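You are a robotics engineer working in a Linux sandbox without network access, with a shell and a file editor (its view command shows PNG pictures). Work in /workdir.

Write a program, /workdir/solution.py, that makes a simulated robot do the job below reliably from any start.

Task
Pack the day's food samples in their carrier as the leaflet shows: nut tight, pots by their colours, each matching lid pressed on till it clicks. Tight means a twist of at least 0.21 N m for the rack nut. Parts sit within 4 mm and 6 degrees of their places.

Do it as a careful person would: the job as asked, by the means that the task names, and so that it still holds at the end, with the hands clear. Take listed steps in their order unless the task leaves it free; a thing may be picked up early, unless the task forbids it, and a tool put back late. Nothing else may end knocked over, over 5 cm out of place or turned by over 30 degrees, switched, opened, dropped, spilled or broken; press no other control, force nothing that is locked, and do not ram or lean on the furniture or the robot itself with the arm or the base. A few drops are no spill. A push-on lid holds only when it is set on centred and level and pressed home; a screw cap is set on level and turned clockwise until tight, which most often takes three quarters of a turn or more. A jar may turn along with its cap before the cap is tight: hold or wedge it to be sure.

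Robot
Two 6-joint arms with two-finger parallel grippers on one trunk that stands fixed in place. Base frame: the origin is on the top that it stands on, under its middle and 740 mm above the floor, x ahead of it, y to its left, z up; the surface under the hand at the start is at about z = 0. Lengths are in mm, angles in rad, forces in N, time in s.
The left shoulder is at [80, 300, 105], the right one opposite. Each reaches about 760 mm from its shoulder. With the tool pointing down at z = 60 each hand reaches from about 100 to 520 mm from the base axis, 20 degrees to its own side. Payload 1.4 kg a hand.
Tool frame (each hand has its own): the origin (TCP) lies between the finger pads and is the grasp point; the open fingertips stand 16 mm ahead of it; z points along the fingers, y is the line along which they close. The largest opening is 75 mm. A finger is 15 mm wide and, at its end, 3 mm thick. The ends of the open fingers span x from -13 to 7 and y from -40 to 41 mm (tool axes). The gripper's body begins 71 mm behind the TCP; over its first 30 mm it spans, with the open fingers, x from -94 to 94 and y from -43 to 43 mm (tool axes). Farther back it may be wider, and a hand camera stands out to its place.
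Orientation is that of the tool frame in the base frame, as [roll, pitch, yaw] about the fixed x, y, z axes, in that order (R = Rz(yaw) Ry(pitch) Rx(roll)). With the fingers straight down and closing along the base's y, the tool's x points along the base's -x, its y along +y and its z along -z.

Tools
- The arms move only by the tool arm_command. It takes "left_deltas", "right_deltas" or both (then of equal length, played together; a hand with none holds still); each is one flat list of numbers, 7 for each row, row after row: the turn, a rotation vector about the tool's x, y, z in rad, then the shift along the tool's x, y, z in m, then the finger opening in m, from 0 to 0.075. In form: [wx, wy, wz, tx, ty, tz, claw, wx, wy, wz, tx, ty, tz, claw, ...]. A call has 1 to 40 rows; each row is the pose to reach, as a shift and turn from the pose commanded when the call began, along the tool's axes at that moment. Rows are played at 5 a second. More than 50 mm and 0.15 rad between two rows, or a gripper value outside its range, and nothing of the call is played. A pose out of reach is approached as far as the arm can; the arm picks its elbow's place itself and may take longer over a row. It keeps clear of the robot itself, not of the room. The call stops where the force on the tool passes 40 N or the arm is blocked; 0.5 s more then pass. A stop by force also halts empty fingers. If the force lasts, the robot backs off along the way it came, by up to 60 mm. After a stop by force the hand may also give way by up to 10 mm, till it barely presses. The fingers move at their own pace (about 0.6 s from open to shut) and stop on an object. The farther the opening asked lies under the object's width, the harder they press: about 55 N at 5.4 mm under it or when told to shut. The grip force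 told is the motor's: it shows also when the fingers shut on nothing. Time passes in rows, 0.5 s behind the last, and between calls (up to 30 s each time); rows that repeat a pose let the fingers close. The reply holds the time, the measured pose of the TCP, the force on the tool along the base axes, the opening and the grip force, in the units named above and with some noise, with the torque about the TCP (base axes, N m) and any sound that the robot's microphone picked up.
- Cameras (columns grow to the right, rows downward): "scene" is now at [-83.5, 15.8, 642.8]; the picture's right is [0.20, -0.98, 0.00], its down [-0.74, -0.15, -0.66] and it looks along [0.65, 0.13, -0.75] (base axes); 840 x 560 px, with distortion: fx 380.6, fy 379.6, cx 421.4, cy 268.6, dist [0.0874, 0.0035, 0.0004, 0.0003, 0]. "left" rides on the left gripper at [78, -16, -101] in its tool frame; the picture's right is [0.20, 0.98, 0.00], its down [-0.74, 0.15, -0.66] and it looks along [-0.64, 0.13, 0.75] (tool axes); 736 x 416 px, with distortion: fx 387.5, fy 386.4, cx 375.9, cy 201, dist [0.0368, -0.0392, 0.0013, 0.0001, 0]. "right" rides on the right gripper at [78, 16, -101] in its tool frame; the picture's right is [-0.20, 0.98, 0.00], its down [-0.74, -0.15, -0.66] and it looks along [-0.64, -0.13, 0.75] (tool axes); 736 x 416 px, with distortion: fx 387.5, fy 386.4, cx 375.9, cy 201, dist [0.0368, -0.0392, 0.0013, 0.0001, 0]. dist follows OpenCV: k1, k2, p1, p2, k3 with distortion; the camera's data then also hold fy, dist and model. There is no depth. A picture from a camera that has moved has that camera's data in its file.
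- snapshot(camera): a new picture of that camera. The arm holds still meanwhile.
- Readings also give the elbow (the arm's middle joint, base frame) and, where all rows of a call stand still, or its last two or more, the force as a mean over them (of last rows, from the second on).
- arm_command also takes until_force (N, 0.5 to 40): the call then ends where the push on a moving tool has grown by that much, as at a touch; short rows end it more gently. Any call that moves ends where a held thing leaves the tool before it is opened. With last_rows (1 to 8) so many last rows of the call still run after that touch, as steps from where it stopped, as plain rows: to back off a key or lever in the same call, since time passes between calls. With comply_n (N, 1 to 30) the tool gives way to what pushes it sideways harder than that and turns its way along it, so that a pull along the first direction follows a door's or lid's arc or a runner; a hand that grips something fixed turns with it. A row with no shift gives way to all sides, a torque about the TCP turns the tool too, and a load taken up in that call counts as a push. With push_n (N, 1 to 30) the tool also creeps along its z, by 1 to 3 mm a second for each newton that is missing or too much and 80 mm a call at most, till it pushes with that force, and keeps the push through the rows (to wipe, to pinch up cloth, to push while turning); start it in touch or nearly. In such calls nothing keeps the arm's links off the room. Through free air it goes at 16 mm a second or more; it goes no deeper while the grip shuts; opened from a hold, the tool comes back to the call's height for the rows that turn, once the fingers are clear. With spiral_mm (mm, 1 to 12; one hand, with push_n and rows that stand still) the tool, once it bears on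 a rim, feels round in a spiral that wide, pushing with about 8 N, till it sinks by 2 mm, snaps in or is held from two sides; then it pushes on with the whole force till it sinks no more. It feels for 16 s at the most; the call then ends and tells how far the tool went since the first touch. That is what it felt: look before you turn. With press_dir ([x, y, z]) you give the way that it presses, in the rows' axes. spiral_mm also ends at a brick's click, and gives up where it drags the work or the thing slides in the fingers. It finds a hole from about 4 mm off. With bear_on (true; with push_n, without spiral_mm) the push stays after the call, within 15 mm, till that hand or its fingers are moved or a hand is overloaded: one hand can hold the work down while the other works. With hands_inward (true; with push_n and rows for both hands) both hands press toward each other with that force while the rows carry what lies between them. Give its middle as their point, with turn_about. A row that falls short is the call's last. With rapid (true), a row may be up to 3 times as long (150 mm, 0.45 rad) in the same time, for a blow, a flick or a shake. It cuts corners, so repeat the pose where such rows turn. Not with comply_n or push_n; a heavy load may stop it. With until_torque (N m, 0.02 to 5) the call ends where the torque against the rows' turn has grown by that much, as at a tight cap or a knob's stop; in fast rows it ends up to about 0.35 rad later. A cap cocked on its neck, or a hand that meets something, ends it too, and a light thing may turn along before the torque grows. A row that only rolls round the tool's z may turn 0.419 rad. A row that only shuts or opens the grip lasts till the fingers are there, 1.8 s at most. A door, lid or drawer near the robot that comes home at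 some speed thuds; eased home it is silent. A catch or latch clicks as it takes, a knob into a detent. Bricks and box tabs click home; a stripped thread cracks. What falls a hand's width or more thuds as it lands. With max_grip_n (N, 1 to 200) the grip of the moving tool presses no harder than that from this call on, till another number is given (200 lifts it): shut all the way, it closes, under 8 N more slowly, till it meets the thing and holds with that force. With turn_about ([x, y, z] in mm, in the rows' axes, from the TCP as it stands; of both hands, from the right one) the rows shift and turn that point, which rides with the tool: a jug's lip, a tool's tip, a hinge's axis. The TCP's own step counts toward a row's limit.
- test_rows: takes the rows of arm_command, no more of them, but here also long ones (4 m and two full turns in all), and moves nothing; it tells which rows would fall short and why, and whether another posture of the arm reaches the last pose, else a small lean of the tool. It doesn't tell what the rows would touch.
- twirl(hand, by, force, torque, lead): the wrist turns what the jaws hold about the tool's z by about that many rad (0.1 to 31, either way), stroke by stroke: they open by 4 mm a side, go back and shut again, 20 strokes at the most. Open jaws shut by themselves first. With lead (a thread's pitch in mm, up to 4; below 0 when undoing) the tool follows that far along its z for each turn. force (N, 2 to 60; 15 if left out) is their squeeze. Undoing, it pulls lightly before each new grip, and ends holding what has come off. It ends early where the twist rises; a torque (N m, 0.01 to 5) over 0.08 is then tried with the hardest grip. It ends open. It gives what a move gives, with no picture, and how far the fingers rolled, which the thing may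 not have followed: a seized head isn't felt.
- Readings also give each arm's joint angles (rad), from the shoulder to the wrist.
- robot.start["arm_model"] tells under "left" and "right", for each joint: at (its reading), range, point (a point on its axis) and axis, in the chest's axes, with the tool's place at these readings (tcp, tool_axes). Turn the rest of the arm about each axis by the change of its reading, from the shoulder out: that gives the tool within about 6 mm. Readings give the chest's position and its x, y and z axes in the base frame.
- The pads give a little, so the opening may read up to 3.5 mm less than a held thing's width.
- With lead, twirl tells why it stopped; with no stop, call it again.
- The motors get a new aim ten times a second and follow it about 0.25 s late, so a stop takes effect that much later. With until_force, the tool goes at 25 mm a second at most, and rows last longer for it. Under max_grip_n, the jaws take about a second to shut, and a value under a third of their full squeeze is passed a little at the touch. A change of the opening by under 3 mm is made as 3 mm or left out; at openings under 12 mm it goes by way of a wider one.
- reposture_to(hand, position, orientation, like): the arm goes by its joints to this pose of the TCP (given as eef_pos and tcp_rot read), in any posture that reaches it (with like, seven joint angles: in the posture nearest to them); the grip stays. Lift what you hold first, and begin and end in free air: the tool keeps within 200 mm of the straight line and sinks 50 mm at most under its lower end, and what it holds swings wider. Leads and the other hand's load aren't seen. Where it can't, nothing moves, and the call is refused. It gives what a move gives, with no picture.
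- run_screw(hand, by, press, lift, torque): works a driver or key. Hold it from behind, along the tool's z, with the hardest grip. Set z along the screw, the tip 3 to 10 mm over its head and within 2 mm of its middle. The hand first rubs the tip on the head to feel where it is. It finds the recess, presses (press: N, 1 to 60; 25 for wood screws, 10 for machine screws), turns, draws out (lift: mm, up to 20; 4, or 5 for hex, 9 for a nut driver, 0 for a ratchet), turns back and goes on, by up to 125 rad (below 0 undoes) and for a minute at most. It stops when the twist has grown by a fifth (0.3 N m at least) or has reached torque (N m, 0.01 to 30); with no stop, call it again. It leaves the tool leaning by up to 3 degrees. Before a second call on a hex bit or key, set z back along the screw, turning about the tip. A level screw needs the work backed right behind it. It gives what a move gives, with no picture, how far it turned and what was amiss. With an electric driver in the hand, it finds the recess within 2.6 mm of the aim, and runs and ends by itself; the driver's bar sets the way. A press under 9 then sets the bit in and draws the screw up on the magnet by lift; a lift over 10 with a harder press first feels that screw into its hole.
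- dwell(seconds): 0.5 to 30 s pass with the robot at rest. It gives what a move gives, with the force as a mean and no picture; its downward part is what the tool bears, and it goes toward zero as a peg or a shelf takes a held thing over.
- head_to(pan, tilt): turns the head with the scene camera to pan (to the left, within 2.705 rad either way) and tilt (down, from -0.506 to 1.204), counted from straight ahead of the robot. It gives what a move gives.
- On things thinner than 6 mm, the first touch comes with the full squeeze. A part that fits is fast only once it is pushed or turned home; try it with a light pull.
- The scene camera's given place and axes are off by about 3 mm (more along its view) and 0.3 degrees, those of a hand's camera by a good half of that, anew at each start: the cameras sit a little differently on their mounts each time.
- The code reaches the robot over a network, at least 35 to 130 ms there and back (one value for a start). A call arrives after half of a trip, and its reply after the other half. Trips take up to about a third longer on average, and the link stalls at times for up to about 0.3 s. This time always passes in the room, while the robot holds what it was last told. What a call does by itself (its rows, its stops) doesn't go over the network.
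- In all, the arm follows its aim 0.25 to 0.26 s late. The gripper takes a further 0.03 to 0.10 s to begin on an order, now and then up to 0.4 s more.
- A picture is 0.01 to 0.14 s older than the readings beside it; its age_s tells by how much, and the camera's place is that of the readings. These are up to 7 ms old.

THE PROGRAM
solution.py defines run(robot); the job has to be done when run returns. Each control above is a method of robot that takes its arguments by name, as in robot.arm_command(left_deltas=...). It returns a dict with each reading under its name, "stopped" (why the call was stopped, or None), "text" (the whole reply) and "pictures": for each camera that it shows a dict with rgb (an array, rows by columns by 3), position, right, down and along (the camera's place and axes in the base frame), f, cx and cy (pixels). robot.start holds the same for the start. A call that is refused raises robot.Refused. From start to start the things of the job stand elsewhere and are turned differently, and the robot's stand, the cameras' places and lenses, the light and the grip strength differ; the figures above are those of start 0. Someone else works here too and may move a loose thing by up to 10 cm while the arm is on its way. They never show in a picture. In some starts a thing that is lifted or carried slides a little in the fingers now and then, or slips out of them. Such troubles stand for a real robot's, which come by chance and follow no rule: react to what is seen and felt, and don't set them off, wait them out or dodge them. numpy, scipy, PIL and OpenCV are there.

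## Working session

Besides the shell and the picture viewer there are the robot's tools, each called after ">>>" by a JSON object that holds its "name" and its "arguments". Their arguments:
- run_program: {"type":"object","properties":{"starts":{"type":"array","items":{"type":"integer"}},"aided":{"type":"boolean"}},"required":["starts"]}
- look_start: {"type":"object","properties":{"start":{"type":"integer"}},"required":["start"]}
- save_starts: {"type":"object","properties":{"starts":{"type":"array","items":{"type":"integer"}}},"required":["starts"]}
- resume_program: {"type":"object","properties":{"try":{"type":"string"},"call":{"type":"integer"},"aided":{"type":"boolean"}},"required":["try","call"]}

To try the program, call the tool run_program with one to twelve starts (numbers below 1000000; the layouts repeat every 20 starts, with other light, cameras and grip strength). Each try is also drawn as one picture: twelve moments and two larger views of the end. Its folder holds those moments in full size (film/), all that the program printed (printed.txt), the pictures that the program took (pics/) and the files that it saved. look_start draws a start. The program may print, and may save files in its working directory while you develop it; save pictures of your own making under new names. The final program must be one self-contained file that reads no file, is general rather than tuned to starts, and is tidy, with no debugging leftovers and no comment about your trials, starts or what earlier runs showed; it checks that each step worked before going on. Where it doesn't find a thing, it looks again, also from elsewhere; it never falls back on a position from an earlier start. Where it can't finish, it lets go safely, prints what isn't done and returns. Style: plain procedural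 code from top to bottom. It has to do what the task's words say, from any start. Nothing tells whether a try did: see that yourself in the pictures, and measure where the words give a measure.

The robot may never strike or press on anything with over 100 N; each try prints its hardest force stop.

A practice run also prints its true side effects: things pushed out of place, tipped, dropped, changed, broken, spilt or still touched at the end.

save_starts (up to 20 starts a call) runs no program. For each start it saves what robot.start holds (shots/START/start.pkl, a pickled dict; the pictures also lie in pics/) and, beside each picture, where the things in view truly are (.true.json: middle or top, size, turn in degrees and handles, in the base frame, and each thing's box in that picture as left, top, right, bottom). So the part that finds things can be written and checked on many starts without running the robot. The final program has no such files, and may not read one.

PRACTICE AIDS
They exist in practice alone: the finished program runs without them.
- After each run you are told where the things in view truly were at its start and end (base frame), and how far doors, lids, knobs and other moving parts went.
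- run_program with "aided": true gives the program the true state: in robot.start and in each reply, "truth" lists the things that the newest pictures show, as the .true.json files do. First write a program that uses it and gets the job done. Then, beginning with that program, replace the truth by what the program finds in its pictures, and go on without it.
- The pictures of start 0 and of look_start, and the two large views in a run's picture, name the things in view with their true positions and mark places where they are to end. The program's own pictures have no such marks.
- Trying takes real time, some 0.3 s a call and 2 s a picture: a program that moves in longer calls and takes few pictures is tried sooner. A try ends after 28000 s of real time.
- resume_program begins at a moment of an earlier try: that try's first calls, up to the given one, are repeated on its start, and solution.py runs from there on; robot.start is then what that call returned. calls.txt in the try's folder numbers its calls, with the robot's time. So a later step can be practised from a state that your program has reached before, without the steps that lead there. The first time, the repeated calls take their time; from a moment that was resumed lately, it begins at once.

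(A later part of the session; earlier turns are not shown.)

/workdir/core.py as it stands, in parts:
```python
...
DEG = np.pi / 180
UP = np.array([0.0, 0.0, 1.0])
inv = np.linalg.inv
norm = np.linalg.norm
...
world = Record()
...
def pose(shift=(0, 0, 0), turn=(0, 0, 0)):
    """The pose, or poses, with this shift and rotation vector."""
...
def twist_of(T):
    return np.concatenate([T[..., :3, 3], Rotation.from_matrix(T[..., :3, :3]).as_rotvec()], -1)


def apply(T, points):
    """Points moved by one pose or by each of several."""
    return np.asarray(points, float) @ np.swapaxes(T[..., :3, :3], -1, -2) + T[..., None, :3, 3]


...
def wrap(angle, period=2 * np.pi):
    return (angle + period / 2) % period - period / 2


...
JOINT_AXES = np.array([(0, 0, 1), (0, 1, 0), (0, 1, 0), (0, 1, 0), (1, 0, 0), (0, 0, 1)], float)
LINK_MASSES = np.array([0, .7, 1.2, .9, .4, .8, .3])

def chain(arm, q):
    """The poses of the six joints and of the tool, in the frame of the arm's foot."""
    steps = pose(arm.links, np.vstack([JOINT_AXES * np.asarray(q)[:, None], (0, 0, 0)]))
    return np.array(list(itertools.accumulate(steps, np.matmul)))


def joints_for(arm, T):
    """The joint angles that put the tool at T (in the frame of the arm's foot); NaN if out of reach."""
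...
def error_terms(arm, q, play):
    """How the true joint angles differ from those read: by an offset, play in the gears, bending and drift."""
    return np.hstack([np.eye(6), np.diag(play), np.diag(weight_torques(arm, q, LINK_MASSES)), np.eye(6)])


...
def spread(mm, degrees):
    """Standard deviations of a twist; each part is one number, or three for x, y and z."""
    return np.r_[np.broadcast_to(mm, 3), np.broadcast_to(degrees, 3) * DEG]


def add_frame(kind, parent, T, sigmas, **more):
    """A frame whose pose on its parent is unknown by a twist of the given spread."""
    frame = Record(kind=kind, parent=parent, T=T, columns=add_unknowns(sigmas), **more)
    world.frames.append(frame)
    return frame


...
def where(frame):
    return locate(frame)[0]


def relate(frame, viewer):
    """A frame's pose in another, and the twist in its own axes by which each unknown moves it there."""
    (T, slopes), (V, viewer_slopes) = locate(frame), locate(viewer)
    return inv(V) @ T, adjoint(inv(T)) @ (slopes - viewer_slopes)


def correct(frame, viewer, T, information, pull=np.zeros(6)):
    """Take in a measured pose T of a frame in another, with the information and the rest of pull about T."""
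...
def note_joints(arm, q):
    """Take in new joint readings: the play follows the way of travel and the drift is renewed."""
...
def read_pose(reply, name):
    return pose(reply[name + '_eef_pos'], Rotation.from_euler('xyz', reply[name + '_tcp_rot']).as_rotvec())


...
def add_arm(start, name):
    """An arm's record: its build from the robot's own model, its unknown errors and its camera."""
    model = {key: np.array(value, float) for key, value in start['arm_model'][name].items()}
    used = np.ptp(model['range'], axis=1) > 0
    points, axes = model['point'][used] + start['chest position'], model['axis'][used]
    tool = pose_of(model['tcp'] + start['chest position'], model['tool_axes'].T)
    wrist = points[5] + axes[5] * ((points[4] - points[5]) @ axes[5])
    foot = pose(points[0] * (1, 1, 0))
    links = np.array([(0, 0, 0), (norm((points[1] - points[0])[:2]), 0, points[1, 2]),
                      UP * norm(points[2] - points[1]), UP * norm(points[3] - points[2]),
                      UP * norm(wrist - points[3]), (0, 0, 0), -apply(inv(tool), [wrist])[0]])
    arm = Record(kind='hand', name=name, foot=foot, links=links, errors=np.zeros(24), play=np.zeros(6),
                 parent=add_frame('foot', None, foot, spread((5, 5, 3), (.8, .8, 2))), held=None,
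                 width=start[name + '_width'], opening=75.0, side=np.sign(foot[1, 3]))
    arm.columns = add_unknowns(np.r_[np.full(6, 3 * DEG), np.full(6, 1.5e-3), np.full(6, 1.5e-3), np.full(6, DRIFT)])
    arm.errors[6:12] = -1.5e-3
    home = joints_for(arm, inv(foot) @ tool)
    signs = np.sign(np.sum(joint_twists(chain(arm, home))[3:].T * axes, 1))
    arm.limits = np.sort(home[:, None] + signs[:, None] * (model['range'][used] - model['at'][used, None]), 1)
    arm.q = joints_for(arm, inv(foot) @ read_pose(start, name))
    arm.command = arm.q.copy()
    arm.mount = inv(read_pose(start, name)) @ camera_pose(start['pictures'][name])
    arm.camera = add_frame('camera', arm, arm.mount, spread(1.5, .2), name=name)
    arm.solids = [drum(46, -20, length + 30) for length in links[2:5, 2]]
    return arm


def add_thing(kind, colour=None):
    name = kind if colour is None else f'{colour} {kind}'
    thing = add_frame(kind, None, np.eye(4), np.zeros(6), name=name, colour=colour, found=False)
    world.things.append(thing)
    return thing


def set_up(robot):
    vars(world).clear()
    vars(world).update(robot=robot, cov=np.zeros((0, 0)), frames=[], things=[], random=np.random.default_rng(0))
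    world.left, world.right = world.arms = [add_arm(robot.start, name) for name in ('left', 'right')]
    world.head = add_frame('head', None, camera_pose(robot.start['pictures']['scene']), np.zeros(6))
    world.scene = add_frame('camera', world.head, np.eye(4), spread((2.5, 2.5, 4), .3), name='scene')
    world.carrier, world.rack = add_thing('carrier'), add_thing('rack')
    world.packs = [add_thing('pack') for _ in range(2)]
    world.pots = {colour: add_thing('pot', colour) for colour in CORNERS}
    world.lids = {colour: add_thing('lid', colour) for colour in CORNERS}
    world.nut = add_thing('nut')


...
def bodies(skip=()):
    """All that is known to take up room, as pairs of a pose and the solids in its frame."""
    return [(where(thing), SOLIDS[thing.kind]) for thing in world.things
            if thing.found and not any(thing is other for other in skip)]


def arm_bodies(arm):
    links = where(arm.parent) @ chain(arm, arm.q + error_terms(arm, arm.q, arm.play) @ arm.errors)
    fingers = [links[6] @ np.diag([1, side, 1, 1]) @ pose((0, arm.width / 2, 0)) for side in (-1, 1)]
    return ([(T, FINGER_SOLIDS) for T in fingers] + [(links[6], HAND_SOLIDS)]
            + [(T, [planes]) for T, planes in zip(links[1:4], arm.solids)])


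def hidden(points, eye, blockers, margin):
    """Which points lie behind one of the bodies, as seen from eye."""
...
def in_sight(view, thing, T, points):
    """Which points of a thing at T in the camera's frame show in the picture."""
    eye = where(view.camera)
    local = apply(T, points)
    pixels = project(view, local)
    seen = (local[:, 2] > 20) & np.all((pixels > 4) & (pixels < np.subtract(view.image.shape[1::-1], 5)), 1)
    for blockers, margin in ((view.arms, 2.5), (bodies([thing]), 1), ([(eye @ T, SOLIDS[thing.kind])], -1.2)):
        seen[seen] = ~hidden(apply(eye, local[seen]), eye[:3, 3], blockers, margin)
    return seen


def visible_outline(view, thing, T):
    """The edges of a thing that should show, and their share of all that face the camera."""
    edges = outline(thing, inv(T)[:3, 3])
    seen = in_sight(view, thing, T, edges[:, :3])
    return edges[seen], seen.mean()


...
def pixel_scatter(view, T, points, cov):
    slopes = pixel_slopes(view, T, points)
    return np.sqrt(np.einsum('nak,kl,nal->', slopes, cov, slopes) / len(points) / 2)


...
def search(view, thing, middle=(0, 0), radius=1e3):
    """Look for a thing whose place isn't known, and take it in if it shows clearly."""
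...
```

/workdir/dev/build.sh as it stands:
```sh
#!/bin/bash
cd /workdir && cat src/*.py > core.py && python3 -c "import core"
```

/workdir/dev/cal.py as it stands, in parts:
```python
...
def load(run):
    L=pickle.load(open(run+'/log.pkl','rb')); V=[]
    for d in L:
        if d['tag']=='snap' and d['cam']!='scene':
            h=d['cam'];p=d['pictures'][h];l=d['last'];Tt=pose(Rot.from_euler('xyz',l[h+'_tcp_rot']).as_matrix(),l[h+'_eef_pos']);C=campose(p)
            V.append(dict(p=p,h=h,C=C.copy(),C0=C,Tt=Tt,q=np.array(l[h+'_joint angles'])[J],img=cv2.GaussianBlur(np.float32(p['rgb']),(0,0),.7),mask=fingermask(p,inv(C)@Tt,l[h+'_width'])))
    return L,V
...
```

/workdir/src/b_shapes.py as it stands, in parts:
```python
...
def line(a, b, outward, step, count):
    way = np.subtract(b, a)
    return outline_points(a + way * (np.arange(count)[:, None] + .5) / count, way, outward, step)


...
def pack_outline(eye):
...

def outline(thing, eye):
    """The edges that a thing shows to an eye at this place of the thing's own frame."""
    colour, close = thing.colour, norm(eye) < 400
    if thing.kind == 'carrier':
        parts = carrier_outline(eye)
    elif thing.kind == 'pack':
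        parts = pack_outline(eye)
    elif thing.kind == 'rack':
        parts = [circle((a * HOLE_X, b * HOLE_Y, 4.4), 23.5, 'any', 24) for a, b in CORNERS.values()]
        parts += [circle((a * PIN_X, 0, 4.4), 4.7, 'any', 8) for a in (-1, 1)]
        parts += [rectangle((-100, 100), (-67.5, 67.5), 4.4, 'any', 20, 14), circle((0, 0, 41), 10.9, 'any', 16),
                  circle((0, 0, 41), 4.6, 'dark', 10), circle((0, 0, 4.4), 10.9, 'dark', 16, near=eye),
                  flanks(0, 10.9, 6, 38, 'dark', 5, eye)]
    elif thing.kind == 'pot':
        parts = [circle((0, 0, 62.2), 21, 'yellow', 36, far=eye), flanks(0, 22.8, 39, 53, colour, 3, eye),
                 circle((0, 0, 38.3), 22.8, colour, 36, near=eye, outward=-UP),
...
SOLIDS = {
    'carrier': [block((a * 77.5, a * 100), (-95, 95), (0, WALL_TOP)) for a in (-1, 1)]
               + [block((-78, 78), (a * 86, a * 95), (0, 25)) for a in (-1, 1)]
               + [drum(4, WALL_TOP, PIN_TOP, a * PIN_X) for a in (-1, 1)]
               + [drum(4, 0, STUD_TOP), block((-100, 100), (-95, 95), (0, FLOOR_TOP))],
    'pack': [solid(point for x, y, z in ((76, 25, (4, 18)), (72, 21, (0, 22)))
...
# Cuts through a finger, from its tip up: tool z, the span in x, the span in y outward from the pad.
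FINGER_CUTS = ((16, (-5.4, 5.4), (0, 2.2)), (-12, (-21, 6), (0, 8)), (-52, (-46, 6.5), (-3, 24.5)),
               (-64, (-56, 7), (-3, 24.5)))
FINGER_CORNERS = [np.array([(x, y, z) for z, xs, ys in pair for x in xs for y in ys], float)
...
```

```bash
cd /workdir && python3 - <<'E'
s=open('src/b_shapes.py').read()
s=s.replace('''def outline(thing, eye):''','''def finger_outline(width):
    parts = []
    for side in (-1, 1):
        for a, b, outward, count in (((6, 3.36, 12), (6, 6.89, -8), (0, 1, 0), 10),
                                     ((6, 10.29, -18), (6, 20.34, -42), (0, 1, 0), 10),
                                     ((-17.75, .05, 2), (-52.33, 2.4, -36), (-1, -1, 0), 16),
                                     ((5, .9, 16.87), (5, 1.7, 16.87), (0, 0, 1), 2)):
            ends = (np.array([a, b]) + (0, width / 2, 0)) * (1, side, 1)
            parts.append(line(*ends, np.multiply(outward, (1, side, 1)), 'dark', count))
    return parts


def outline(thing, eye):''')
s=s.replace('''    elif thing.kind == 'pack':
        parts = pack_outline(eye)
''','''    elif thing.kind == 'fingers':
        parts = finger_outline(thing.parent.width)
    elif thing.kind == 'pack':
        parts = pack_outline(eye)
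''')
s=s.replace('''FINGER_CUTS = ((16, (-5.4, 5.4), (0, 2.2)), (-12, (-21, 6), (0, 8)), (-52, (-46, 6.5), (-3, 24.5)),
               (-64, (-56, 7), (-3, 24.5)))''','''FINGER_CUTS = ((16.5, (-5.4, 5.4), (0, 2.6)), (-12, (-31, 6), (0, 7.8)), (-52, (-67, 6.5), (0, 24.5)),
               (-64, (-78, 7), (0, 24.5)))''')
open('src/b_shapes.py','w').write(s)
s=open('src/d_vision.py').read()
s=s.replace('''    for blockers, margin in ((view.arms, 2.5), (bodies([thing]), 1), ([(eye @ T, SOLIDS[thing.kind])], -1.2)):
        seen[seen] = ~hidden(apply(eye, local[seen]), eye[:3, 3], blockers, margin)
''','''    if thing.kind in SOLIDS:
        for blockers, margin in ((view.arms, 1.5), (bodies([thing]), 1), ([(eye @ T, SOLIDS[thing.kind])], -1.2)):
            seen[seen] = ~hidden(apply(eye, local[seen]), eye[:3, 3], blockers, margin)
''')
s+='''def agrees(thing, fit):
    return fit is not None and fit.share > .2 and fit.merit > (.5 if thing.kind == 'pot' else .6)


def follow(view, thing):
    """Correct the filter from how a thing shows near its known place: True, False if it isn't there, None if hidden."""
    T, H = relate(thing, view.camera)
    cov = H @ world.cov @ H.T
    edges, share = visible_outline(view, thing, T)
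    if share < .25 or len(edges) < 14:
        return None
    if thing.kind not in ('carrier', 'fingers') and pixel_scatter(view, T, edges[:, :3], cov) > 20:
        return None
    fit = match(view, thing, T, cov + np.diag(spread(.4, .2) ** 2))
    if (not agrees(thing, fit) or fit.merit < .75) and thing.kind != 'fingers':
        wider = match(view, thing, T, cov + np.diag(spread((5, 5, 3), (3, 3, 4)) ** 2))
        if agrees(thing, wider) and (fit is None or wider.merit > fit.merit + .08):
            fit = wider
    if not agrees(thing, fit):
        return False
    surprise = fit.twist @ np.linalg.solve(np.eye(6) + fit.information @ cov, fit.information @ fit.twist)
    if surprise > 30 and thing.kind != 'fingers':
        world.cov[thing.columns, thing.columns] += np.outer(fit.twist, fit.twist) + np.diag(spread(.3, .1) ** 2)
    correct(thing, view.camera, fit.T, fit.information, fit.pull)
    return True


def look(camera):
    """Take a picture and correct the filter from all known things in it; view.shows tells which were there."""
    view = develop(camera, world.robot.snapshot(camera=camera.name)['pictures'][camera.name])
    if camera is not world.scene and camera.parent.held is None and camera.parent.width > 70:
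        follow(view, camera.parent.fingers)
    view.shows = {}
    for thing in world.things:
        if thing.found:
            view.shows[thing.name] = follow(view, thing)
            view.arms = [body for arm in world.arms for body in arm_bodies(arm)]
    return view


'''
open('src/d_vision.py','w').write(s)
s=open('src/c_filter.py').read()
s=s.replace('''    arm.solids =''','''    arm.fingers = add_frame('fingers', arm, np.eye(4), np.zeros(6), name='fingers', colour=None)
    arm.lags = np.array([LAGS_DOWN, LAGS_UP])
    arm.solids =''')
s=s.replace("spread(1.5, .2), name=name)","spread((1.5, 1.5, 2), .2), name=name)")
s=s.replace('''def add_thing(kind, colour=None):
    name = kind if colour is None else f'{colour} {kind}'
''','''def add_thing(kind, name, colour=None):
''')
s=s.replace('''add_thing('carrier'), add_thing('rack')''',"add_thing('carrier', 'carrier'), add_thing('rack', 'rack')")
s=s.replace("[add_thing('pack') for _ in range(2)]","[add_thing('pack', f'cold pack {number}') for number in (1, 2)]")
s=s.replace("add_thing('pot', colour)","add_thing('pot', f'{colour} pot', colour)").replace("add_thing('lid', colour)","add_thing('lid', f'{colour} lid', colour)").replace("add_thing('nut')","add_thing('nut', 'nut')")
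s=s.replace('''LINK_MASSES =''','''# How far each joint trails its command through friction, on its way down and up.
LAGS_DOWN = np.array([6.5, 18, 20, 12, 13, 13]) * 1e-3
LAGS_UP = np.array([6.5, 18, 13, 12, 13, 13]) * 1e-3
LINK_MASSES =''')
open('src/c_filter.py','w').write(s)
E
cat > src/e_move.py <<'E'
# ----------------------------------------------------------------------------------------- moving

class_free = None


def tool_pose(point, yaw, lean):
    """The tool at a point with its camera behind it as seen along yaw, and its tips leaning that way by lean."""
    yaw, lean = np.asarray(yaw, float)[..., None], np.asarray(lean, float)[..., None]
    return pose(point, yaw * UP) @ pose(turn=(np.pi - lean) * (0, 1, 0))


def raised(T, height):
    return pose(np.multiply.outer(height, UP)) @ T


def readings_for(arm, T):
    """The joint readings at which the tool truly is at T, or at each of several poses."""
    true = joints_for(arm, inv(where(arm.parent)) @ T)
    last = np.nan_to_num(true.reshape(-1, 6)[-1])
    return true - error_terms(arm, last, arm.play) @ arm.errors


def slack(arm, q):
    """The least distance of the joints from their limits; negative where they can't take these angles."""
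    return np.nan_to_num(np.minimum(q - arm.limits[:, 0], arm.limits[:, 1] - q).min(-1), nan=-1)


def note_reply(reply):
    for arm in world.arms:
        note_joints(arm, joints_for(arm, inv(arm.foot) @ read_pose(reply, arm.name)))
        arm.width, arm.force = reply[arm.name + '_width'], np.array(reply[arm.name + '_force'])
    return reply


def in_steps(arm, q, waypoints, mm, rad):
    """Joint angles from q through the waypoints, so close that the tool moves at most mm and rad between two."""
    rows = []
    for goal in waypoints:
        tools = np.array([chain(arm, between)[6] for between in np.linspace(q, goal, 4)])
        steps = twist_of(inv(tools[:-1]) @ tools[1:])
        count = 3 * max(norm(steps[:, :3], axis=1).max() / mm, norm(steps[:, 3:], axis=1).max() / rad)
        rows += list(np.linspace(q, goal, int(count) + 2)[1:])
        q = goal
    return rows


def play(arm, commands, **options):
    """Play joint commands as rows of the tool's pose, till they end or the robot stops."""
    commands = in_steps(arm, arm.command, commands, *((140, .42) if options.get('rapid') else (47, .14)))
    while True:
        some, commands = commands[:40], commands[40:]
        rows = twist_of(inv(chain(arm, arm.command)[6]) @ np.array([chain(arm, q)[6] for q in some]))
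        rows = np.c_[rows[:, 3:], rows[:, :3] / 1e3, np.full(len(rows), arm.opening / 1e3)]
        reply = note_reply(world.robot.arm_command(**{arm.name + '_deltas': rows.ravel().tolist()}, **options))
        broken_off = reply['stopped'] or 'out of reach' in reply['text']
        arm.command = arm.q.copy() if broken_off else some[-1]
        if broken_off or not commands:
            return reply


def leading(arm, q, rows):
    """Commands that lead the joints through rows by as much as friction makes them trail, and the last way of each."""
    commands, way, anchor = [], np.zeros(6), q.copy()
    for row in rows:
        moves = np.abs(row - anchor) > 1.2e-3
        way, anchor = np.where(moves, np.sign(row - anchor), way), np.where(moves, row, anchor)
        commands.append(row + way * np.where(way > 0, arm.lags[1], arm.lags[0]))
    return commands, way


def drive(arm, waypoints, mm=35, rad=.11, settle=3, **options):
    """Go through joint waypoints at a pace of mm and rad a row, and rest at the last."""
    start, goal = arm.q, waypoints[-1]
    commands, way = leading(arm, start, in_steps(arm, start, waypoints, mm, rad))
    rest = goal + (arm.lags[1] - arm.lags[0]) / 2
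    reply = play(arm, commands + [commands[-1]] * settle + [rest], **options)
    return reply


E
cat > dev/wrap.py <<'E'


# ======================= DEV ONLY =======================
import pickle as _pk, time as _tm, traceback as _tb, os as _os
np.set_printoptions(precision=2, suppress=True, linewidth=220)
_FOOD={'lentil':'red','omelette':'blue','salad':'green','custard':'yellow'}
class _Proxy:
    def __init__(s, robot, n=0): s.r=robot; s.start=robot.start; s.Refused=robot.Refused; s.n=n; s.truth=robot.start.get('truth'); s.clock=0; s.log=[]
    def __getattr__(s, name):
        def call(**k):
            r=getattr(s.r,name)(**k); s.n+=1; s.clock=r.get('clock',s.clock)
            if r.get('truth'): s.truth=r['truth']
            s.log.append((s.n,name,k,{a:b for a,b in r.items() if a not in('pictures',)}))
            extra=[l for l in r['text'].split('\n') if l.strip() and not any(l.startswith(p) for p in('clock','left_','right_','chest','head pan'))]
            if name!='snapshot' and (extra or r.get('stopped')): print('   [%d %s t=%.0f]'%(s.n,name,s.clock),r.get('stopped'),'|',' / '.join(extra)[:400])
            return r
        return call
def _state():
    return _pk.dumps({k:v for k,v in vars(world).items() if k!='robot'})
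def checkpoint(tag=''):
    open('state_%03d.pkl'%world.robot.n,'wb').write(_state()); print('== checkpoint',world.robot.n,tag,'t=%.0f'%world.robot.clock,'cpu %.0f'%_tm.process_time())
_follow,_look,_develop=follow,look,develop
_fits=[]
_match=match
def match(view,thing,T,cov):
    f=_match(view,thing,T,cov); _fits.append(f); return f
def follow(view,thing):
    _fits.clear(); T0=relate(thing,view.camera)[0]; r=_follow(view,thing)
    if r is not None:
        f=max([f for f in _fits if f] or [None],key=lambda f:f.merit if f else 0); d=twist_of(inv(T0)@relate(thing,view.camera)[0])
        view.note=getattr(view,'note',[])+['%s%s %.2f/%.1f %.1f,%.1f'%('' if r else '!!',''.join(w[0] if i<len(thing.name.split())-1 else w for i,w in enumerate(thing.name.split())),f.merit if f else 0,f.share if f else 0,norm(d[:3]),norm(d[3:5 if thing.kind in('pot','lid','nut') else 6])/DEG)]
    return r
def develop(camera,picture):
    _pk.dump((_state(),camera.name,{k:v for k,v in picture.items() if k!='rgb'}),open('look_%03d.pkl'%world.robot.n,'wb'))
    return _develop(camera,picture)
def look(camera):
    v=_look(camera); print('  look %d %s:'%(world.robot.n,camera.name),' | '.join(getattr(v,'note',[]))); return v
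def truth_of(thing):
    best=None
    for t in world.robot.truth or []:
        n=t['name'];nm={'sample carrier':'carrier','pot rack':'rack','rack nut':'nut','cold pack':'cold pack'}.get(n)
        if n.endswith('sample pot'): nm=_FOOD[n.split()[0]]+' pot'
        if n.endswith('pot lid'): nm=n.split()[0]+' lid'
        if nm and thing.name.startswith(nm) and (best is None or norm(t['centre'][:2]-where(thing)[:2,3])<norm(best['centre'][:2]-where(thing)[:2,3])): best=t
    return best and {k:best[k] for k in('centre','yaw','tilt','foot_top_z')}
def resume_from(robot,path):
    vars(world).clear(); vars(world).update(_pk.load(open(path,'rb'))); world.robot=robot; robot.n=int(path[-7:-4])
def finish(robot):
    _pk.dump(robot.log,open('log.pkl','wb')); print('END calls',robot.n,'t',robot.clock,'cpu %.0f'%_tm.process_time())
E
sed -i '/^class_free/,+2d' src/e_move.py
cat > dev/x1.py <<'E'
def go(arm,T,**k):
    q=readings_for(arm,T); assert slack(arm,q)>.02,(q,arm.limits); drive(arm,[q],**k); return q
def run(robot):
    robot=_Proxy(robot)
    try:
        set_up(robot); print(_os.getcwd(),_os.path.exists('/workdir/core.py'),_os.cpu_count())
        for arm in world.arms:
            r=note_reply(robot.reposture_to(hand=arm.name,position=[330,arm.side*300,190.],orientation=list(Rotation.from_matrix(tool_pose((0,0,0),0,.25)[:3,:3]).as_euler('xyz'))))
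            arm.command=joints_for(arm,inv(arm.foot)@tool_pose((330,arm.side*300,190),0,.25))
            q=arm.command.copy();q[0]=arm.side*1.0;drive(arm,[q]);print((arm.q-q)*1e3)
        v=look(world.scene)
        for th in world.things: search(v,th); print(th.name,th.found,where(th)[:3,3],truth_of(th))
        C=where(world.carrier)[:3,3]
        for arm in world.arms:
            d=C-arm.foot[:3,3];az=np.arctan2(d[1],d[0]);r=norm(d[:2])
            tray=np.mean([where(t)[:3,3] for t in (world.packs+[world.rack] if arm is world.left else list(world.pots.values())+list(world.lids.values()))],0)
            for c,back,z,yaw,lean in ((C,110,190,0,.25),(C,60,170,.7,.3),(C,60,170,-.7,.3),(tray,20,170,0,.1),(tray,-20,160,.8,.2),(tray,-20,160,-.8,.2),(C,150,160,0,.5)):
                d=c-arm.foot[:3,3];az=np.arctan2(d[1],d[0])
                for extra in np.arange(0,.6,.05):
                    T=tool_pose(c*(1,1,0)-back*np.array([np.cos(az+yaw),np.sin(az+yaw),0])+UP*z,az+yaw,lean+extra)
                    if slack(arm,readings_for(arm,T))>.04: break
                q=go(arm,T);print(arm.name,'err',(arm.q-q)*1e3);look(arm.camera)
            print('errors',arm.errors.reshape(4,6)*1e3,twist_of(inv(arm.foot)@where(arm.parent)),twist_of(inv(arm.mount)@arm.camera.T))
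            q=joints_for(arm,inv(arm.foot)@tool_pose((330,arm.side*300,190),0,.25));q[0]=arm.side*1.0;drive(arm,[q])
        for th in world.things: print(th.name,th.found,where(th)[:3,3],truth_of(th))
        checkpoint()
    except Exception: _tb.print_exc(file=__import__('sys').stdout)
    finish(robot)
E
cat > dev/mk.sh <<'E'
#!/bin/bash
cd /workdir && dev/build.sh && cat core.py dev/wrap.py $1 > solution.py && python3 -c "import solution"
E
chmod +x dev/mk.sh; dev/mk.sh dev/x1.py
```

```text
(no output)
```

>>> {"name": "run_program", "arguments": {"starts": [0], "aided": true}}

```text
start 0: the program ran to its end; ended at 99 s after 35 calls; force stops 0; side effects: none; picture: runs/007_start0/film.png
truly, at the start (base frame, mm): sample carrier middle [282.0, 60.0, 53.0], turned -82.0 degrees; cold pack middle [253.0, 309.0, 15.0], turned -92.0 degrees; cold pack middle [325.0, 306.0, 15.0], turned -92.0 degrees; pot rack middle [441.0, 311.0, 33.0], turned 85.0 degrees; lentil sample pot middle [381.0, -260.0, 37.0], turned -92.0 degrees; omelette sample pot middle [254.0, -176.0, 37.0], turned -92.0 degrees; salad sample pot middle [384.0, -180.0, 37.0], turned -92.0 degrees; custard sample pot middle [251.0, -256.0, 37.0], turned -92.0 degrees; rack nut middle [237.0, -108.0, 11.0], turned -100.0 degrees; red pot lid middle [320.0, -138.0, 10.0], turned -92.0 degrees; blue pot lid middle [455.0, -133.0, 10.0], turned -92.0 degrees; green pot lid middle [451.0, -263.0, 10.0], turned -92.0 degrees; yellow pot lid middle [317.0, -223.0, 10.0], turned -92.0 degrees; cold pack tray middle [365.0, 305.0, 6.0], turned -92.0 degrees; sample pot tray middle [358.0, -189.0, 5.0], turned -92.0 degrees; red napkin middle [323.0, -445.0, 25.0],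 its own corners [[270.0, -353.0, 6.0], [270.0, -498.0, 7.0], [350.0, -537.0, 49.0], [384.0, -357.0, 6.0]], 35% lying open
truly, at the end (base frame, mm): sample carrier middle [282.0, 60.0, 53.0], turned -82.0 degrees; cold pack middle [253.0, 309.0, 15.0], turned -92.0 degrees; cold pack middle [325.0, 306.0, 15.0], turned -92.0 degrees; pot rack middle [441.0, 311.0, 33.0], turned 85.0 degrees; lentil sample pot middle [381.0, -260.0, 37.0], turned -92.0 degrees; omelette sample pot middle [254.0, -176.0, 37.0], turned -92.0 degrees; salad sample pot middle [384.0, -180.0, 37.0], turned -92.0 degrees; custard sample pot middle [251.0, -256.0, 37.0], turned -92.0 degrees; rack nut middle [237.0, -108.0, 11.0], turned -100.0 degrees; red pot lid middle [320.0, -138.0, 10.0], turned -92.0 degrees; blue pot lid middle [455.0, -133.0, 10.0], turned -92.0 degrees; green pot lid middle [451.0, -263.0, 10.0], turned -92.0 degrees; yellow pot lid middle [317.0, -223.0, 10.0], turned -92.0 degrees; red napkin middle [323.0, -445.0, 25.0], its own corners [[270.0, -353.0, 6.0], [270.0, -498.0, 7.0], [350.0, -537.0, 49.0], [384.0, -357.0, 6.0]], 35% lying open; cane basket middle [295.0, -428.0, 20.0], turned -90.0 degrees; teal t-shirt middle [457.0, 559.0, 48.0], its own corners (two of the hem, then the upper outer ends) [[466.0, 465.0, 8.0], [439.0, 569.0, 6.0], [586.0, 478.0, 16.0], [398.0, 490.0, 5.0]], the middle of its top edge [490.0, 669.0, 9.0], 12% lying open
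fingers 0.88/1.0 0.0,0.0 | rpot 0.81/1.0 1.0,0.2 | gpot 0.81/0.5 0.0,0.0 | blid 0.97/0.5 0.2,0.1 | glid 0.89/0.9 0.2,0.1
   [33 arm_command t=93] None | right joints allow a turn about the tool's z of: [2.269, -2.094]
right err [-2.3  -4.63 -3.19  5.06 -0.58 -1.15]
  look 34 right: fingers 0.97/1.0 0.0,0.0 | carrier 0.91/0.9 1.6,0.2 | rack 0.85/0.9 0.1,0.0 | cp1 0.94/0.3 0.1,0.0 | cp2 1.00/0.4 0.2,0.1 | blid 0.98/1.0 0.2,0.0
errors [[   6.12   -7.52   10.17 -103.87   -5.66   35.4 ]
 [  -0.37   -0.47   -0.63    0.53   -1.33   -0.57]
 [   0.      0.64    0.63    0.85   -0.01    0.01]
 [  -0.04    0.07    0.5     0.55   -0.79    0.51]] [-16.42  -4.79   3.21  -0.    -0.01   0.  ] [ 1.57  0.42 -2.15 -0.    0.   -0.  ]
   [35 arm_command t=99] None | right joints allow a turn about the tool's z of: [2.094, -2.094]
carrier True [286.1   61.21   0.02] {'centre': [282.0, 60.0, 53.0], 'yaw': -82.0, 'tilt': 0, 'foot_top_z': [0.0, 105.0]}
rack True [444.81 313.74  12.11] {'centre': [441.0, 311.0, 33.0], 'yaw': 85.0, 'tilt': 0, 'foot_top_z': [12.0, 53.0]}
cold pack 1 True [328.33 308.1    4.05] {'centre': [325.0, 306.0, 15.0], 'yaw': -92.0, 'tilt': 0, 'foot_top_z': [4.0, 26.0]}
cold pack 2 True [256.05 309.8    4.12] {'centre': [253.0, 309.0, 15.0], 'yaw': -92.0, 'tilt': 0, 'foot_top_z': [4.0, 26.0]}
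red pot True [ 386.17 -258.69    4.26] {'centre': [381.0, -260.0, 37.0], 'yaw': -92.0, 'tilt': 0, 'foot_top_z': [4.0, 70.0]}
blue pot True [ 258.51 -174.99    4.15] {'centre': [254.0, -176.0, 37.0], 'yaw': -92.0, 'tilt': 0, 'foot_top_z': [4.0, 70.0]}
green pot True [ 388.58 -179.01    4.24] {'centre': [384.0, -180.0, 37.0], 'yaw': -92.0, 'tilt': 0, 'foot_top_z': [4.0, 70.0]}
yellow pot True [ 256.17 -255.18    4.12] {'centre': [251.0, -256.0, 37.0], 'yaw': -92.0, 'tilt': 0, 'foot_top_z': [4.0, 70.0]}
red lid True [ 325.05 -137.02    3.71] {'centre': [320.0, -138.0, 10.0], 'yaw': -92.0, 'tilt': 0, 'foot_top_z': [4.0, 16.0]}
blue lid True [ 460.47 -131.23    3.7 ] {'centre': [455.0, -133.0, 10.0], 'yaw': -92.0, 'tilt': 0, 'foot_top_z': [4.0, 16.0]}
green lid True [ 456.25 -261.19    3.97] {'centre': [451.0, -263.0, 10.0], 'yaw': -92.0, 'tilt': 0, 'foot_top_z': [4.0, 16.0]}
yellow lid True [ 322.43 -222.04    3.78] {'centre': [317.0, -223.0, 10.0], 'yaw': -92.0, 'tilt': 0, 'foot_top_z': [4.0, 16.0]}
nut True [ 241.61 -107.81    3.68] {'centre': [237.0, -108.0, 11.0], 'yaw': -100.0, 'tilt': 0, 'foot_top_z': [4.0, 18.0]}
== checkpoint 35  t=99 cpu 25
END calls 35 t 99.1 cpu 25
```

```bash
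cd /workdir && cut -c1-330 runs/007_start0/printed.txt | grep -v "joints allow" | head -75; ls runs/007_start0 | head -50 | tr '\n' ' '
```

```text
/workdir/runs/007_start0 True 2
[ 3.84  7.56  2.97 -3.58 -9.17  5.74]
[-1.4   6.91 20.93 -8.92 14.64 -4.09]
  look 5 scene: 
carrier True [283.68  59.13  -0.01] {'centre': [282.0, 60.0, 53.0], 'yaw': -82.0, 'tilt': 0, 'foot_top_z': [0.0, 105.0]}
rack True [443.02 309.78  12.02] {'centre': [441.0, 311.0, 33.0], 'yaw': 85.0, 'tilt': 0, 'foot_top_z': [12.0, 53.0]}
cold pack 1 True [327.82 305.26   3.97] {'centre': [325.0, 306.0, 15.0], 'yaw': -92.0, 'tilt': 0, 'foot_top_z': [4.0, 26.0]}
cold pack 2 True [255.37 307.42   3.99] {'centre': [253.0, 309.0, 15.0], 'yaw': -92.0, 'tilt': 0, 'foot_top_z': [4.0, 26.0]}
red pot True [ 381.84 -262.47    3.98] {'centre': [381.0, -260.0, 37.0], 'yaw': -92.0, 'tilt': 0, 'foot_top_z': [4.0, 70.0]}
blue pot True [ 254.57 -177.44    4.01] {'centre': [254.0, -176.0, 37.0], 'yaw': -92.0, 'tilt': 0, 'foot_top_z': [4.0, 70.0]}
green pot True [ 384.46 -182.16    4.02] {'centre': [384.0, -180.0, 37.0], 'yaw': -92.0, 'tilt': 0, 'foot_top_z': [4.0, 70.0]}
yellow pot True [ 250.99 -256.73    4.05] {'centre': [251.0, -256.0, 37.0], 'yaw': -92.0, 'tilt': 0, 'foot_top_z': [4.0, 70.0]}
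red lid True [ 320.31 -138.99    4.02] {'centre': [320.0, -138.0, 10.0], 'yaw': -92.0, 'tilt': 0, 'foot_top_z': [4.0, 16.0]}
blue lid True [ 455.83 -134.03    3.99] {'centre': [455.0, -133.0, 10.0], 'yaw': -92.0, 'tilt': 0, 'foot_top_z': [4.0, 16.0]}
green lid True [ 451.26 -264.18    3.97] {'centre': [451.0, -263.0, 10.0], 'yaw': -92.0, 'tilt': 0, 'foot_top_z': [4.0, 16.0]}
yellow lid True [ 317.47 -224.01    4.04] {'centre': [317.0, -223.0, 10.0], 'yaw': -92.0, 'tilt': 0, 'foot_top_z': [4.0, 16.0]}
nut True [ 237.36 -109.51    4.  ] {'centre': [237.0, -108.0, 11.0], 'yaw': -100.0, 'tilt': 0, 'foot_top_z': [4.0, 18.0]}
left err [ 2.18 -4.4   1.   -1.01 18.92 -2.31]
  look 7 left: fingers 0.99/1.0 2.3,0.2 | carrier 0.91/0.8 2.3,1.4 | rack 0.98/0.4 0.5,0.0 | bpot 0.86/0.5 0.3,0.1 | gpot 0.79/0.5 0.2,0.0 | ypot 0.57/0.6 0.2,0.0 | blid 1.00/1.0 0.4,0.1 | nut 0.96/0.8 0.5,0.0
left err [ 2.47  5.09 -1.48 -3.12  4.47  3.39]
  look 9 left: fingers 0.97/1.0 0.0,0.0 | carrier 0.86/0.6 1.9,0.3 | rack 0.96/0.8 0.3,0.1 | cp1 1.00/0.7 0.9,0.1 | cp2 1.00/0.3 0.6,0.3 | gpot 0.80/1.0 0.6,0.0 | rlid 0.98/1.0 0.3,0.0 | blid 1.00/0.9 0.3,0.0 | glid 0.96/0.4 0.1,0.1 | ylid 1.00/0.4 0.2,0.1
left err [-1.92  8.07 -7.69  6.06 -2.45 -1.31]
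  look 11 left: fingers 0.92/1.0 0.0,0.0 | carrier 0.93/0.5 2.3,0.2 | rpot 0.83/0.9 1.6,0.3 | bpot 0.85/1.0 0.2,0.0 | gpot 0.81/1.0 0.1,0.0 | ypot 0.72/0.8 0.1,0.1 | rlid 0.98/0.9 0.2,0.0 | blid 1.00/0.3 0.3,0.0 | glid 1.00/0.7 0.1,0.0 | ylid 0.98/1.0 0.1,0.0 | nut 0.96/0.7 0.1,0.0
left err [ 1.66  7.22 -0.27 -0.32 -0.85  1.64]
  look 13 left: fingers 0.96/1.0 0.0,0.0 | rack 0.99/0.9 4.3,0.5 | cp1 1.00/0.6 0.4,0.1
left err [ 0.28  4.58 -2.12 -0.66 -0.81  0.98]
  look 15 left: fingers 0.99/1.0 0.0,0.0 | rack 0.98/0.6 2.0,0.1 | cp1 1.00/0.3 0.1,0.1
left err [ 2.71 -3.77  0.42  0.84  2.52 -0.15]
  look 17 left: fingers 0.97/1.0 0.0,0.0 | carrier 0.88/0.5 1.4,0.2 | rack 0.98/0.9 0.4,0.1 | gpot 0.77/0.8 0.2,0.0 | rlid 1.00/0.3 0.2,0.1 | glid 0.96/0.4 0.2,0.0
left err [-2.56 -1.7  -1.33 -0.13 -0.34 -0.75]
  look 19 left: fingers 0.92/1.0 0.0,0.0 | carrier 0.89/0.9 2.5,0.3 | rack 1.00/0.4 0.2,0.0 | cp1 1.00/0.3 0.1,0.0 | bpot 0.79/0.9 0.2,0.0 | gpot 0.80/0.5 0.2,0.0 | ypot 0.76/0.9 0.0,0.0 | blid 1.00/0.8 0.2,0.0 | nut 0.94/0.3 0.1,0.0
errors [[-2.39  7.5  -1.72  2.48 -4.35  7.22]
 [-1.5  -0.43 -0.49 -0.87 -1.26 -0.2 ]
 [ 0.    0.81  0.37  0.12 -0.01  0.  ]
 [ 1.29  0.03  1.03  0.44 -1.42  0.  ]] [ 3.5  -1.2  -1.58  0.   -0.02 -0.  ] [-2.07 -0.83  0.44 -0.   -0.    0.  ]
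right err [ -8.58   4.59   0.36  -1.   -16.68  -7.37]
  look 22 right: fingers 0.96/1.0 2.7,0.1 | carrier 0.91/0.8 32.7,5.3 | rack 0.95/1.0 0.6,0.1 | cp1 0.96/0.6 0.1,0.0 | cp2 0.81/0.3 0.1,0.1 | blid 1.00/0.6 0.2,0.0
right err [-0.79 -2.44  6.97 -5.15 -0.72 -0.64]
  look 24 right: fingers 0.96/1.0 0.0,0.1 | carrier 0.94/0.5 6.8,0.4 | rack 1.00/0.3 1.0,0.2 | cp1 1.00/0.9 0.1,0.1 | cp2 0.90/1.0 0.2,0.0
right err [ -1.55 -17.92  -1.43   0.83  -2.41  -0.74]
  look 26 right: fingers 0.97/1.0 0.0,0.0 | carrier 0.80/0.6 1.6,0.3 | rack 0.94/0.6 0.5,0.1 | cp1 0.99/1.0 0.0,0.0 | cp2 1.00/0.4 0.1,0.0 | gpot 0.80/1.0 0.3,0.0 | rlid 0.98/1.0 0.1,0.0 | blid 1.00/1.0 0.1,0.0
right err [-2.12 -1.92  2.21 -4.61  0.65 -3.69]
  look 28 right: fingers 0.93/1.0 0.0,0.0 | rpot 0.86/1.0 2.3,0.3 | gpot 0.75/1.0 0.6,0.4 | rlid 1.00/0.3 0.3,0.1 | blid 0.97/0.5 0.9,0.3 | glid 0.91/0.5 0.3,0.1
right err [ 1.7   4.82 -1.25 -4.55  1.78  2.2 ]
  look 30 right: fingers 0.96/1.0 0.0,0.0 | carrier 0.82/0.5 1.8,0.2 | cp2 1.00/0.5 0.2,0.0 | gpot 0.72/0.9 0.2,0.0 | rlid 0.93/0.5 0.3,0.1 | blid 0.94/0.8 0.1,0.0 | glid 1.00/0.3 0.0,0.0
right err [-1.23  5.18 -1.63  4.16 -3.17 -3.64]
  look 32 right: fingers 0.88/1.0 0.0,0.0 | rpot 0.81/1.0 1.0,0.2 | gpot 0.81/0.5 0.0,0.0 | blid 0.97/0.5 0.2,0.1 | glid 0.89/0.9 0.2,0.1
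right err [-2.3  -4.63 -3.19  5.06 -0.58 -1.15]
  look 34 right: fingers 0.97/1.0 0.0,0.0 | carrier 0.91/0.9 1.6,0.2 | rack 0.85/0.9 0.1,0.0 | cp1 0.94/0.3 0.1,0.0 | cp2 1.00/0.4 0.2,0.1 | blid 0.98/1.0 0.2,0.0
errors [[   6.12   -7.52   10.17 -103.87   -5.66   35.4 ]
 [  -0.37   -0.47   -0.63    0.53   -1.33   -0.57]
 [   0.      0.64    0.63    0.85   -0.01    0.01]
 [  -0.04    0.07    0.5     0.55   -0.79    0.51]] [-16.42  -4.79   3.21  -0.    -0.01   0.  ] [ 1.57  0.42 -2.15 -0.    0.   -0.  ]
carrier True [286.1   61.21   0.02] {'centre': [282.0, 60.0, 53.0], 'yaw': -82.0, 'tilt': 0, 'foot_top_z': [0.0, 105.0]}
rack True [444.81 313.74  12.11] {'centre': [441.0, 311.0, 33.0], 'yaw': 85.0, 'tilt': 0, 'foot_top_z': [12.0, 53.0]}
cold pack 1 True [328.33 308.1    4.05] {'centre': [325.0, 306.0, 15.0], 'yaw': -92.0, 'tilt': 0, 'foot_top_z': [4.0, 26.0]}
cold pack 2 True [256.05 309.8    4.12] {'centre': [253.0, 309.0, 15.0], 'yaw': -92.0, 'tilt': 0, 'foot_top_z': [4.0, 26.0]}
red pot True [ 386.17 -258.69    4.26] {'centre': [381.0, -260.0, 37.0], 'yaw': -92.0, 'tilt': 0, 'foot_top_z': [4.0, 70.0]}
blue pot True [ 258.51 -174.99    4.15] {'centre': [254.0, -176.0, 37.0], 'yaw': -92.0, 'tilt': 0, 'foot_top_z': [4.0, 70.0]}
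green pot True [ 388.58 -179.01    4.24] {'centre': [384.0, -180.0, 37.0], 'yaw': -92.0, 'tilt': 0, 'foot_top_z': [4.0, 70.0]}
yellow pot True [ 256.17 -255.18    4.12] {'centre': [251.0, -256.0, 37.0], 'yaw': -92.0, 'tilt': 0, 'foot_top_z': [4.0, 70.0]}
red lid True [ 325.05 -137.02    3.71] {'centre': [320.0, -138.0, 10.0], 'yaw': -92.0, 'tilt': 0, 'foot_top_z': [4.0, 16.0]}
blue lid True [ 460.47 -131.23    3.7 ] {'centre': [455.0, -133.0, 10.0], 'yaw': -92.0, 'tilt': 0, 'foot_top_z': [4.0, 16.0]}
green lid True [ 456.25 -261.19    3.97] {'centre': [451.0, -263.0, 10.0], 'yaw': -92.0, 'tilt': 0, 'foot_top_z': [4.0, 16.0]}
yellow lid True [ 322.43 -222.04    3.78] {'centre': [317.0, -223.0, 10.0], 'yaw': -92.0, 'tilt': 0, 'foot_top_z': [4.0, 16.0]}
nut True [ 241.61 -107.81    3.68] {'centre': [237.0, -108.0, 11.0], 'yaw': -100.0, 'tilt': 0, 'foot_top_z': [4.0, 18.0]}
== checkpoint 35  t=99 cpu 25
END calls 35 t 99.1 cpu 25
calls.txt film film.png log.pkl look_005.pkl look_007.pkl look_009.pkl look_011.pkl look_013.pkl look_015.pkl look_017.pkl look_019.pkl look_022.pkl look_024.pkl look_026.pkl look_028.pkl look_030.pkl look_032.pkl look_034.pkl pics printed.txt solution.py state_035.pkl 
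```

```bash
cd /workdir
cat > dev/x2.py <<'E'
def run(robot):
    robot=_Proxy(robot)
    try:
        resume_from(robot,'/workdir/runs/007_start0/state_035.pkl')
        arm=world.right;C=where(world.carrier)[:3,3]
        d=C-arm.foot[:3,3];az=np.arctan2(d[1],d[0])
        q=readings_for(arm,tool_pose(C+UP*150,az,.3));drive(arm,[q]);D=[]
        band=arm.lags.mean(0);bias=(arm.lags[1]-arm.lags[0])/2
        for hold in (2,5):
          for f in (.8,1,1.1,1.2,1.3,1.45,1.6,1.8,2.1):
            for s in (1,1,-1,-1):
                q0=arm.q.copy();c=q0+bias+s*f*band
                play(arm,[c]*hold+[q0+bias]);D.append((hold,f,s,arm.q-q0));print(hold,f,s,((arm.q-q0)*1e3*s).round(1))
        _pk.dump(D,open('D.pkl','wb'))
    except Exception: _tb.print_exc(file=__import__('sys').stdout)
    finish(robot)
E
sed -i "s/for p in('clock','left_','right_','chest','head pan'))/for p in('clock','left_','right_','chest','head pan','left joints allow','right joints allow'))/" dev/wrap.py; dev/mk.sh dev/x2.py
```

```text
(no output)
```

>>> {"name": "resume_program", "arguments": {"try": "007_start0", "call": 35, "aided": true}}

```text
start 0: the program ran to its end; ended at 216 s after 73 calls; force stops 0; side effects: none; picture: runs/008_start0/film.png
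truly, at the start (base frame, mm): sample carrier middle [282.0, 60.0, 53.0], turned -82.0 degrees; cold pack middle [253.0, 309.0, 15.0], turned -92.0 degrees; cold pack middle [325.0, 306.0, 15.0], turned -92.0 degrees; pot rack middle [441.0, 311.0, 33.0], turned 85.0 degrees; lentil sample pot middle [381.0, -260.0, 37.0], turned -92.0 degrees; omelette sample pot middle [254.0, -176.0, 37.0], turned -92.0 degrees; salad sample pot middle [384.0, -180.0, 37.0], turned -92.0 degrees; custard sample pot middle [251.0, -256.0, 37.0], turned -92.0 degrees; rack nut middle [237.0, -108.0, 11.0], turned -100.0 degrees; red pot lid middle [320.0, -138.0, 10.0], turned -92.0 degrees; blue pot lid middle [455.0, -133.0, 10.0], turned -92.0 degrees; green pot lid middle [451.0, -263.0, 10.0], turned -92.0 degrees; yellow pot lid middle [317.0, -223.0, 10.0], turned -92.0 degrees; cold pack tray middle [365.0, 305.0, 6.0], turned -92.0 degrees; sample pot tray middle [358.0, -189.0, 5.0], turned -92.0 degrees; red napkin middle [323.0, -445.0, 25.0], its own corners [[270.0, -353.0, 6.0], [270.0, -498.0, 7.0], [350.0, -537.0, 49.0], [384.0, -357.0, 6.0]], 35% lying open
truly, at the end (base frame, mm): sample carrier middle [282.0, 60.0, 53.0], turned -82.0 degrees; cold pack middle [253.0, 309.0, 15.0], turned -92.0 degrees; cold pack middle [325.0, 306.0, 15.0], turned -92.0 degrees; pot rack middle [441.0, 311.0, 33.0], turned 85.0 degrees; lentil sample pot middle [381.0, -260.0, 37.0], turned -92.0 degrees; omelette sample pot middle [254.0, -176.0, 37.0], turned -92.0 degrees; salad sample pot middle [384.0, -180.0, 37.0], turned -92.0 degrees; custard sample pot middle [251.0, -256.0, 37.0], turned -92.0 degrees; rack nut middle [237.0, -108.0, 11.0], turned -100.0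 degrees; red pot lid middle [320.0, -138.0, 10.0], turned -92.0 degrees; blue pot lid middle [455.0, -133.0, 10.0], turned -92.0 degrees; green pot lid middle [451.0, -263.0, 10.0], turned -92.0 degrees; yellow pot lid middle [317.0, -223.0, 10.0], turned -92.0 degrees; cold pack tray middle [365.0, 305.0, 6.0], turned -92.0 degrees; teal t-shirt middle [457.0, 559.0, 48.0], its own corners (two of the hem, then the upper outer ends) [[466.0, 465.0, 8.0], [439.0, 569.0, 6.0], [586.0, 478.0, 16.0], [398.0, 490.0, 5.0]], the middle of its top edge [490.0, 669.0, 9.0], 12% lying open; sample pot tray middle [358.0, -189.0, 5.0], turned -92.0 degrees
0.6 -0.5  0.9  0.3  1.2]
2 1.1 -1 [ 0.2  0.  -0.2  5.1  0.8  2. ]
2 1.2 1 [-0.1  1.  12.8  1.2 -0.   3.6]
2 1.2 1 [-0.4 -2.   3.9 -2.1  1.1  0.6]
2 1.2 -1 [ 2.6  1.2 -1.3  6.9  2.3  3.4]
2 1.2 -1 [-0.1 -2.5  5.   2.5 -0.8  3.7]
2 1.3 1 [ 2.   5.1 -2.3  6.1  1.5  3.8]
2 1.3 1 [2.  5.2 3.7 3.  0.7 3.7]
2 1.3 -1 [ 1.9 -1.2  5.6 -1.6  2.4  5.7]
2 1.3 -1 [ 0.4  1.5 -0.4  2.8  0.4  5.2]
2 1.45 1 [3.1 3.6 1.9 3.4 0.3 7.8]
2 1.45 1 [ 1.7  3.1 -0.1  5.8  2.1  7.4]
2 1.45 -1 [-0.1  3.4  1.9  3.7  1.   1.7]
2 1.45 -1 [ 0.7  0.9 -1.1  5.1  0.9  2.6]
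2 1.6 1 [ 0.8  4.9 -2.7  5.5  3.1  7.5]
2 1.6 1 [ 2.3  9.8 -1.6  9.5  3.  10. ]
2 1.6 -1 [-0.3  0.6 12.9  4.3  2.3  6.4]
2 1.6 -1 [-1.2 -1.4 12.4  1.  -0.1  5.6]
2 1.8 1 [ 0.  15.6  1.8 10.3  3.5  8.5]
2 1.8 1 [ 2.  10.6  5.6  9.5  4.9  8.6]
2 1.8 -1 [ 0.1 -0.3 17.2  1.9  2.3  7.8]
2 1.8 -1 [1.8 5.3 4.1 7.4 2.4 7.5]
2 2.1 1 [ 1.  15.2 19.   5.5  4.5 12.4]
2 2.1 1 [ 2.9 18.1  9.8 14.8  5.6 12.5]
2 2.1 -1 [-0.4  3.9 25.6  5.2  4.9 10.4]
2 2.1 -1 [ 0.2  4.2 16.4  9.2  4.7  6.9]
5 0.8 1 [-0.4  4.5 -2.5  4.1 -1.7 -0.5]
5 0.8 1 [-0.1  1.  -2.1  1.1 -0.  -0.1]
5 0.8 -1 [ 0.9 -1.6  3.9 -2.4  1.2  0.9]
5 0.8 -1 [ 1.9  1.6 15.1  1.2  0.4  1.7]
5 1 1 [ 1.3  0.7  0.6  6.8 -0.6 -0.7]
5 1 1 [ 0.2  2.4 -4.8  9.3  0.8  2.1]
5 1 -1 [ 1.6  3.4 11.4  3.2  1.4  1.4]
5 1 -1 [-1.6 -2.7 13.9 -2.3  0.2  3.3]
5 1.1 1 [-0.   7.  -6.  17.  -1.   4.7]
5 1.1 1 [ 0.2 13.3 -2.5 13.1  0.2  4.9]
5 1.1 -1 [ 0.   2.1 18.9  0.  -0.3  2.8]
5 1.1 -1 [ 1.4 -5.3 24.5 -3.3  1.5  3.2]
5 1.2 1 [ 0.1  6.6 -6.3 10.6  1.   2. ]
5 1.2 1 [-0.8  8.2 -3.  10.8 -0.7  2. ]
5 1.2 -1 [ 2.5  1.5 13.5  0.8  1.9  5.2]
5 1.2 -1 [ 2.5  0.5 -0.8  3.1  1.3  6.4]
5 1.3 1 [-0.9  6.8 -0.  14.3 -0.2  1.9]
5 1.3 1 [ 1.   3.2  1.3 12.3  1.8  4.7]
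5 1.3 -1 [ 0.  -1.9  9.5  2.3  1.4  4.9]
5 1.3 -1 [-0.2 -1.3 24.2 -0.9  0.1  3.5]
5 1.45 1 [ 0.   4.6  2.8  8.5 -0.1  4.8]
5 1.45 1 [ 0.4  0.4 19.   0.3  3.6  9.1]
5 1.45 -1 [1.2 5.9 9.6 8.2 3.8 8.9]
5 1.45 -1 [ 1.9 -3.9 19.2  1.4  2.7  8.6]
5 1.6 1 [ 1.2 14.2 -3.2 13.7  2.2  8.7]
5 1.6 1 [ 2.   5.8 16.5 -0.7  4.9 10.7]
5 1.6 -1 [-0.2 -1.6 32.5 -2.3  3.9  8.4]
5 1.6 -1 [ 0.3 -1.4 18.   2.9  5.7  8. ]
5 1.8 1 [ 0.8  3.9 11.6  4.   5.1 10.4]
5 1.8 1 [-0.4 -5.3 30.2 -6.3  4.1 13.3]
5 1.8 -1 [ 3.5  5.1 10.8  7.5  7.  17.1]
5 1.8 -1 [ 5.  20.5 -9.5 18.1  8.8 14.4]
5 2.1 1 [-2.5 22.4  9.7 17.3  7.3  8.7]
5 2.1 1 [-0.1 11.3 22.1  6.9  8.5  6.6]
5 2.1 -1 [ 7.2 22.5 -1.3 24.7 11.  19.6]
5 2.1 -1 [ 5.2 26.8 -3.9 20.2  8.5 14.3]
END calls 108 t 216.3 cpu 1
```

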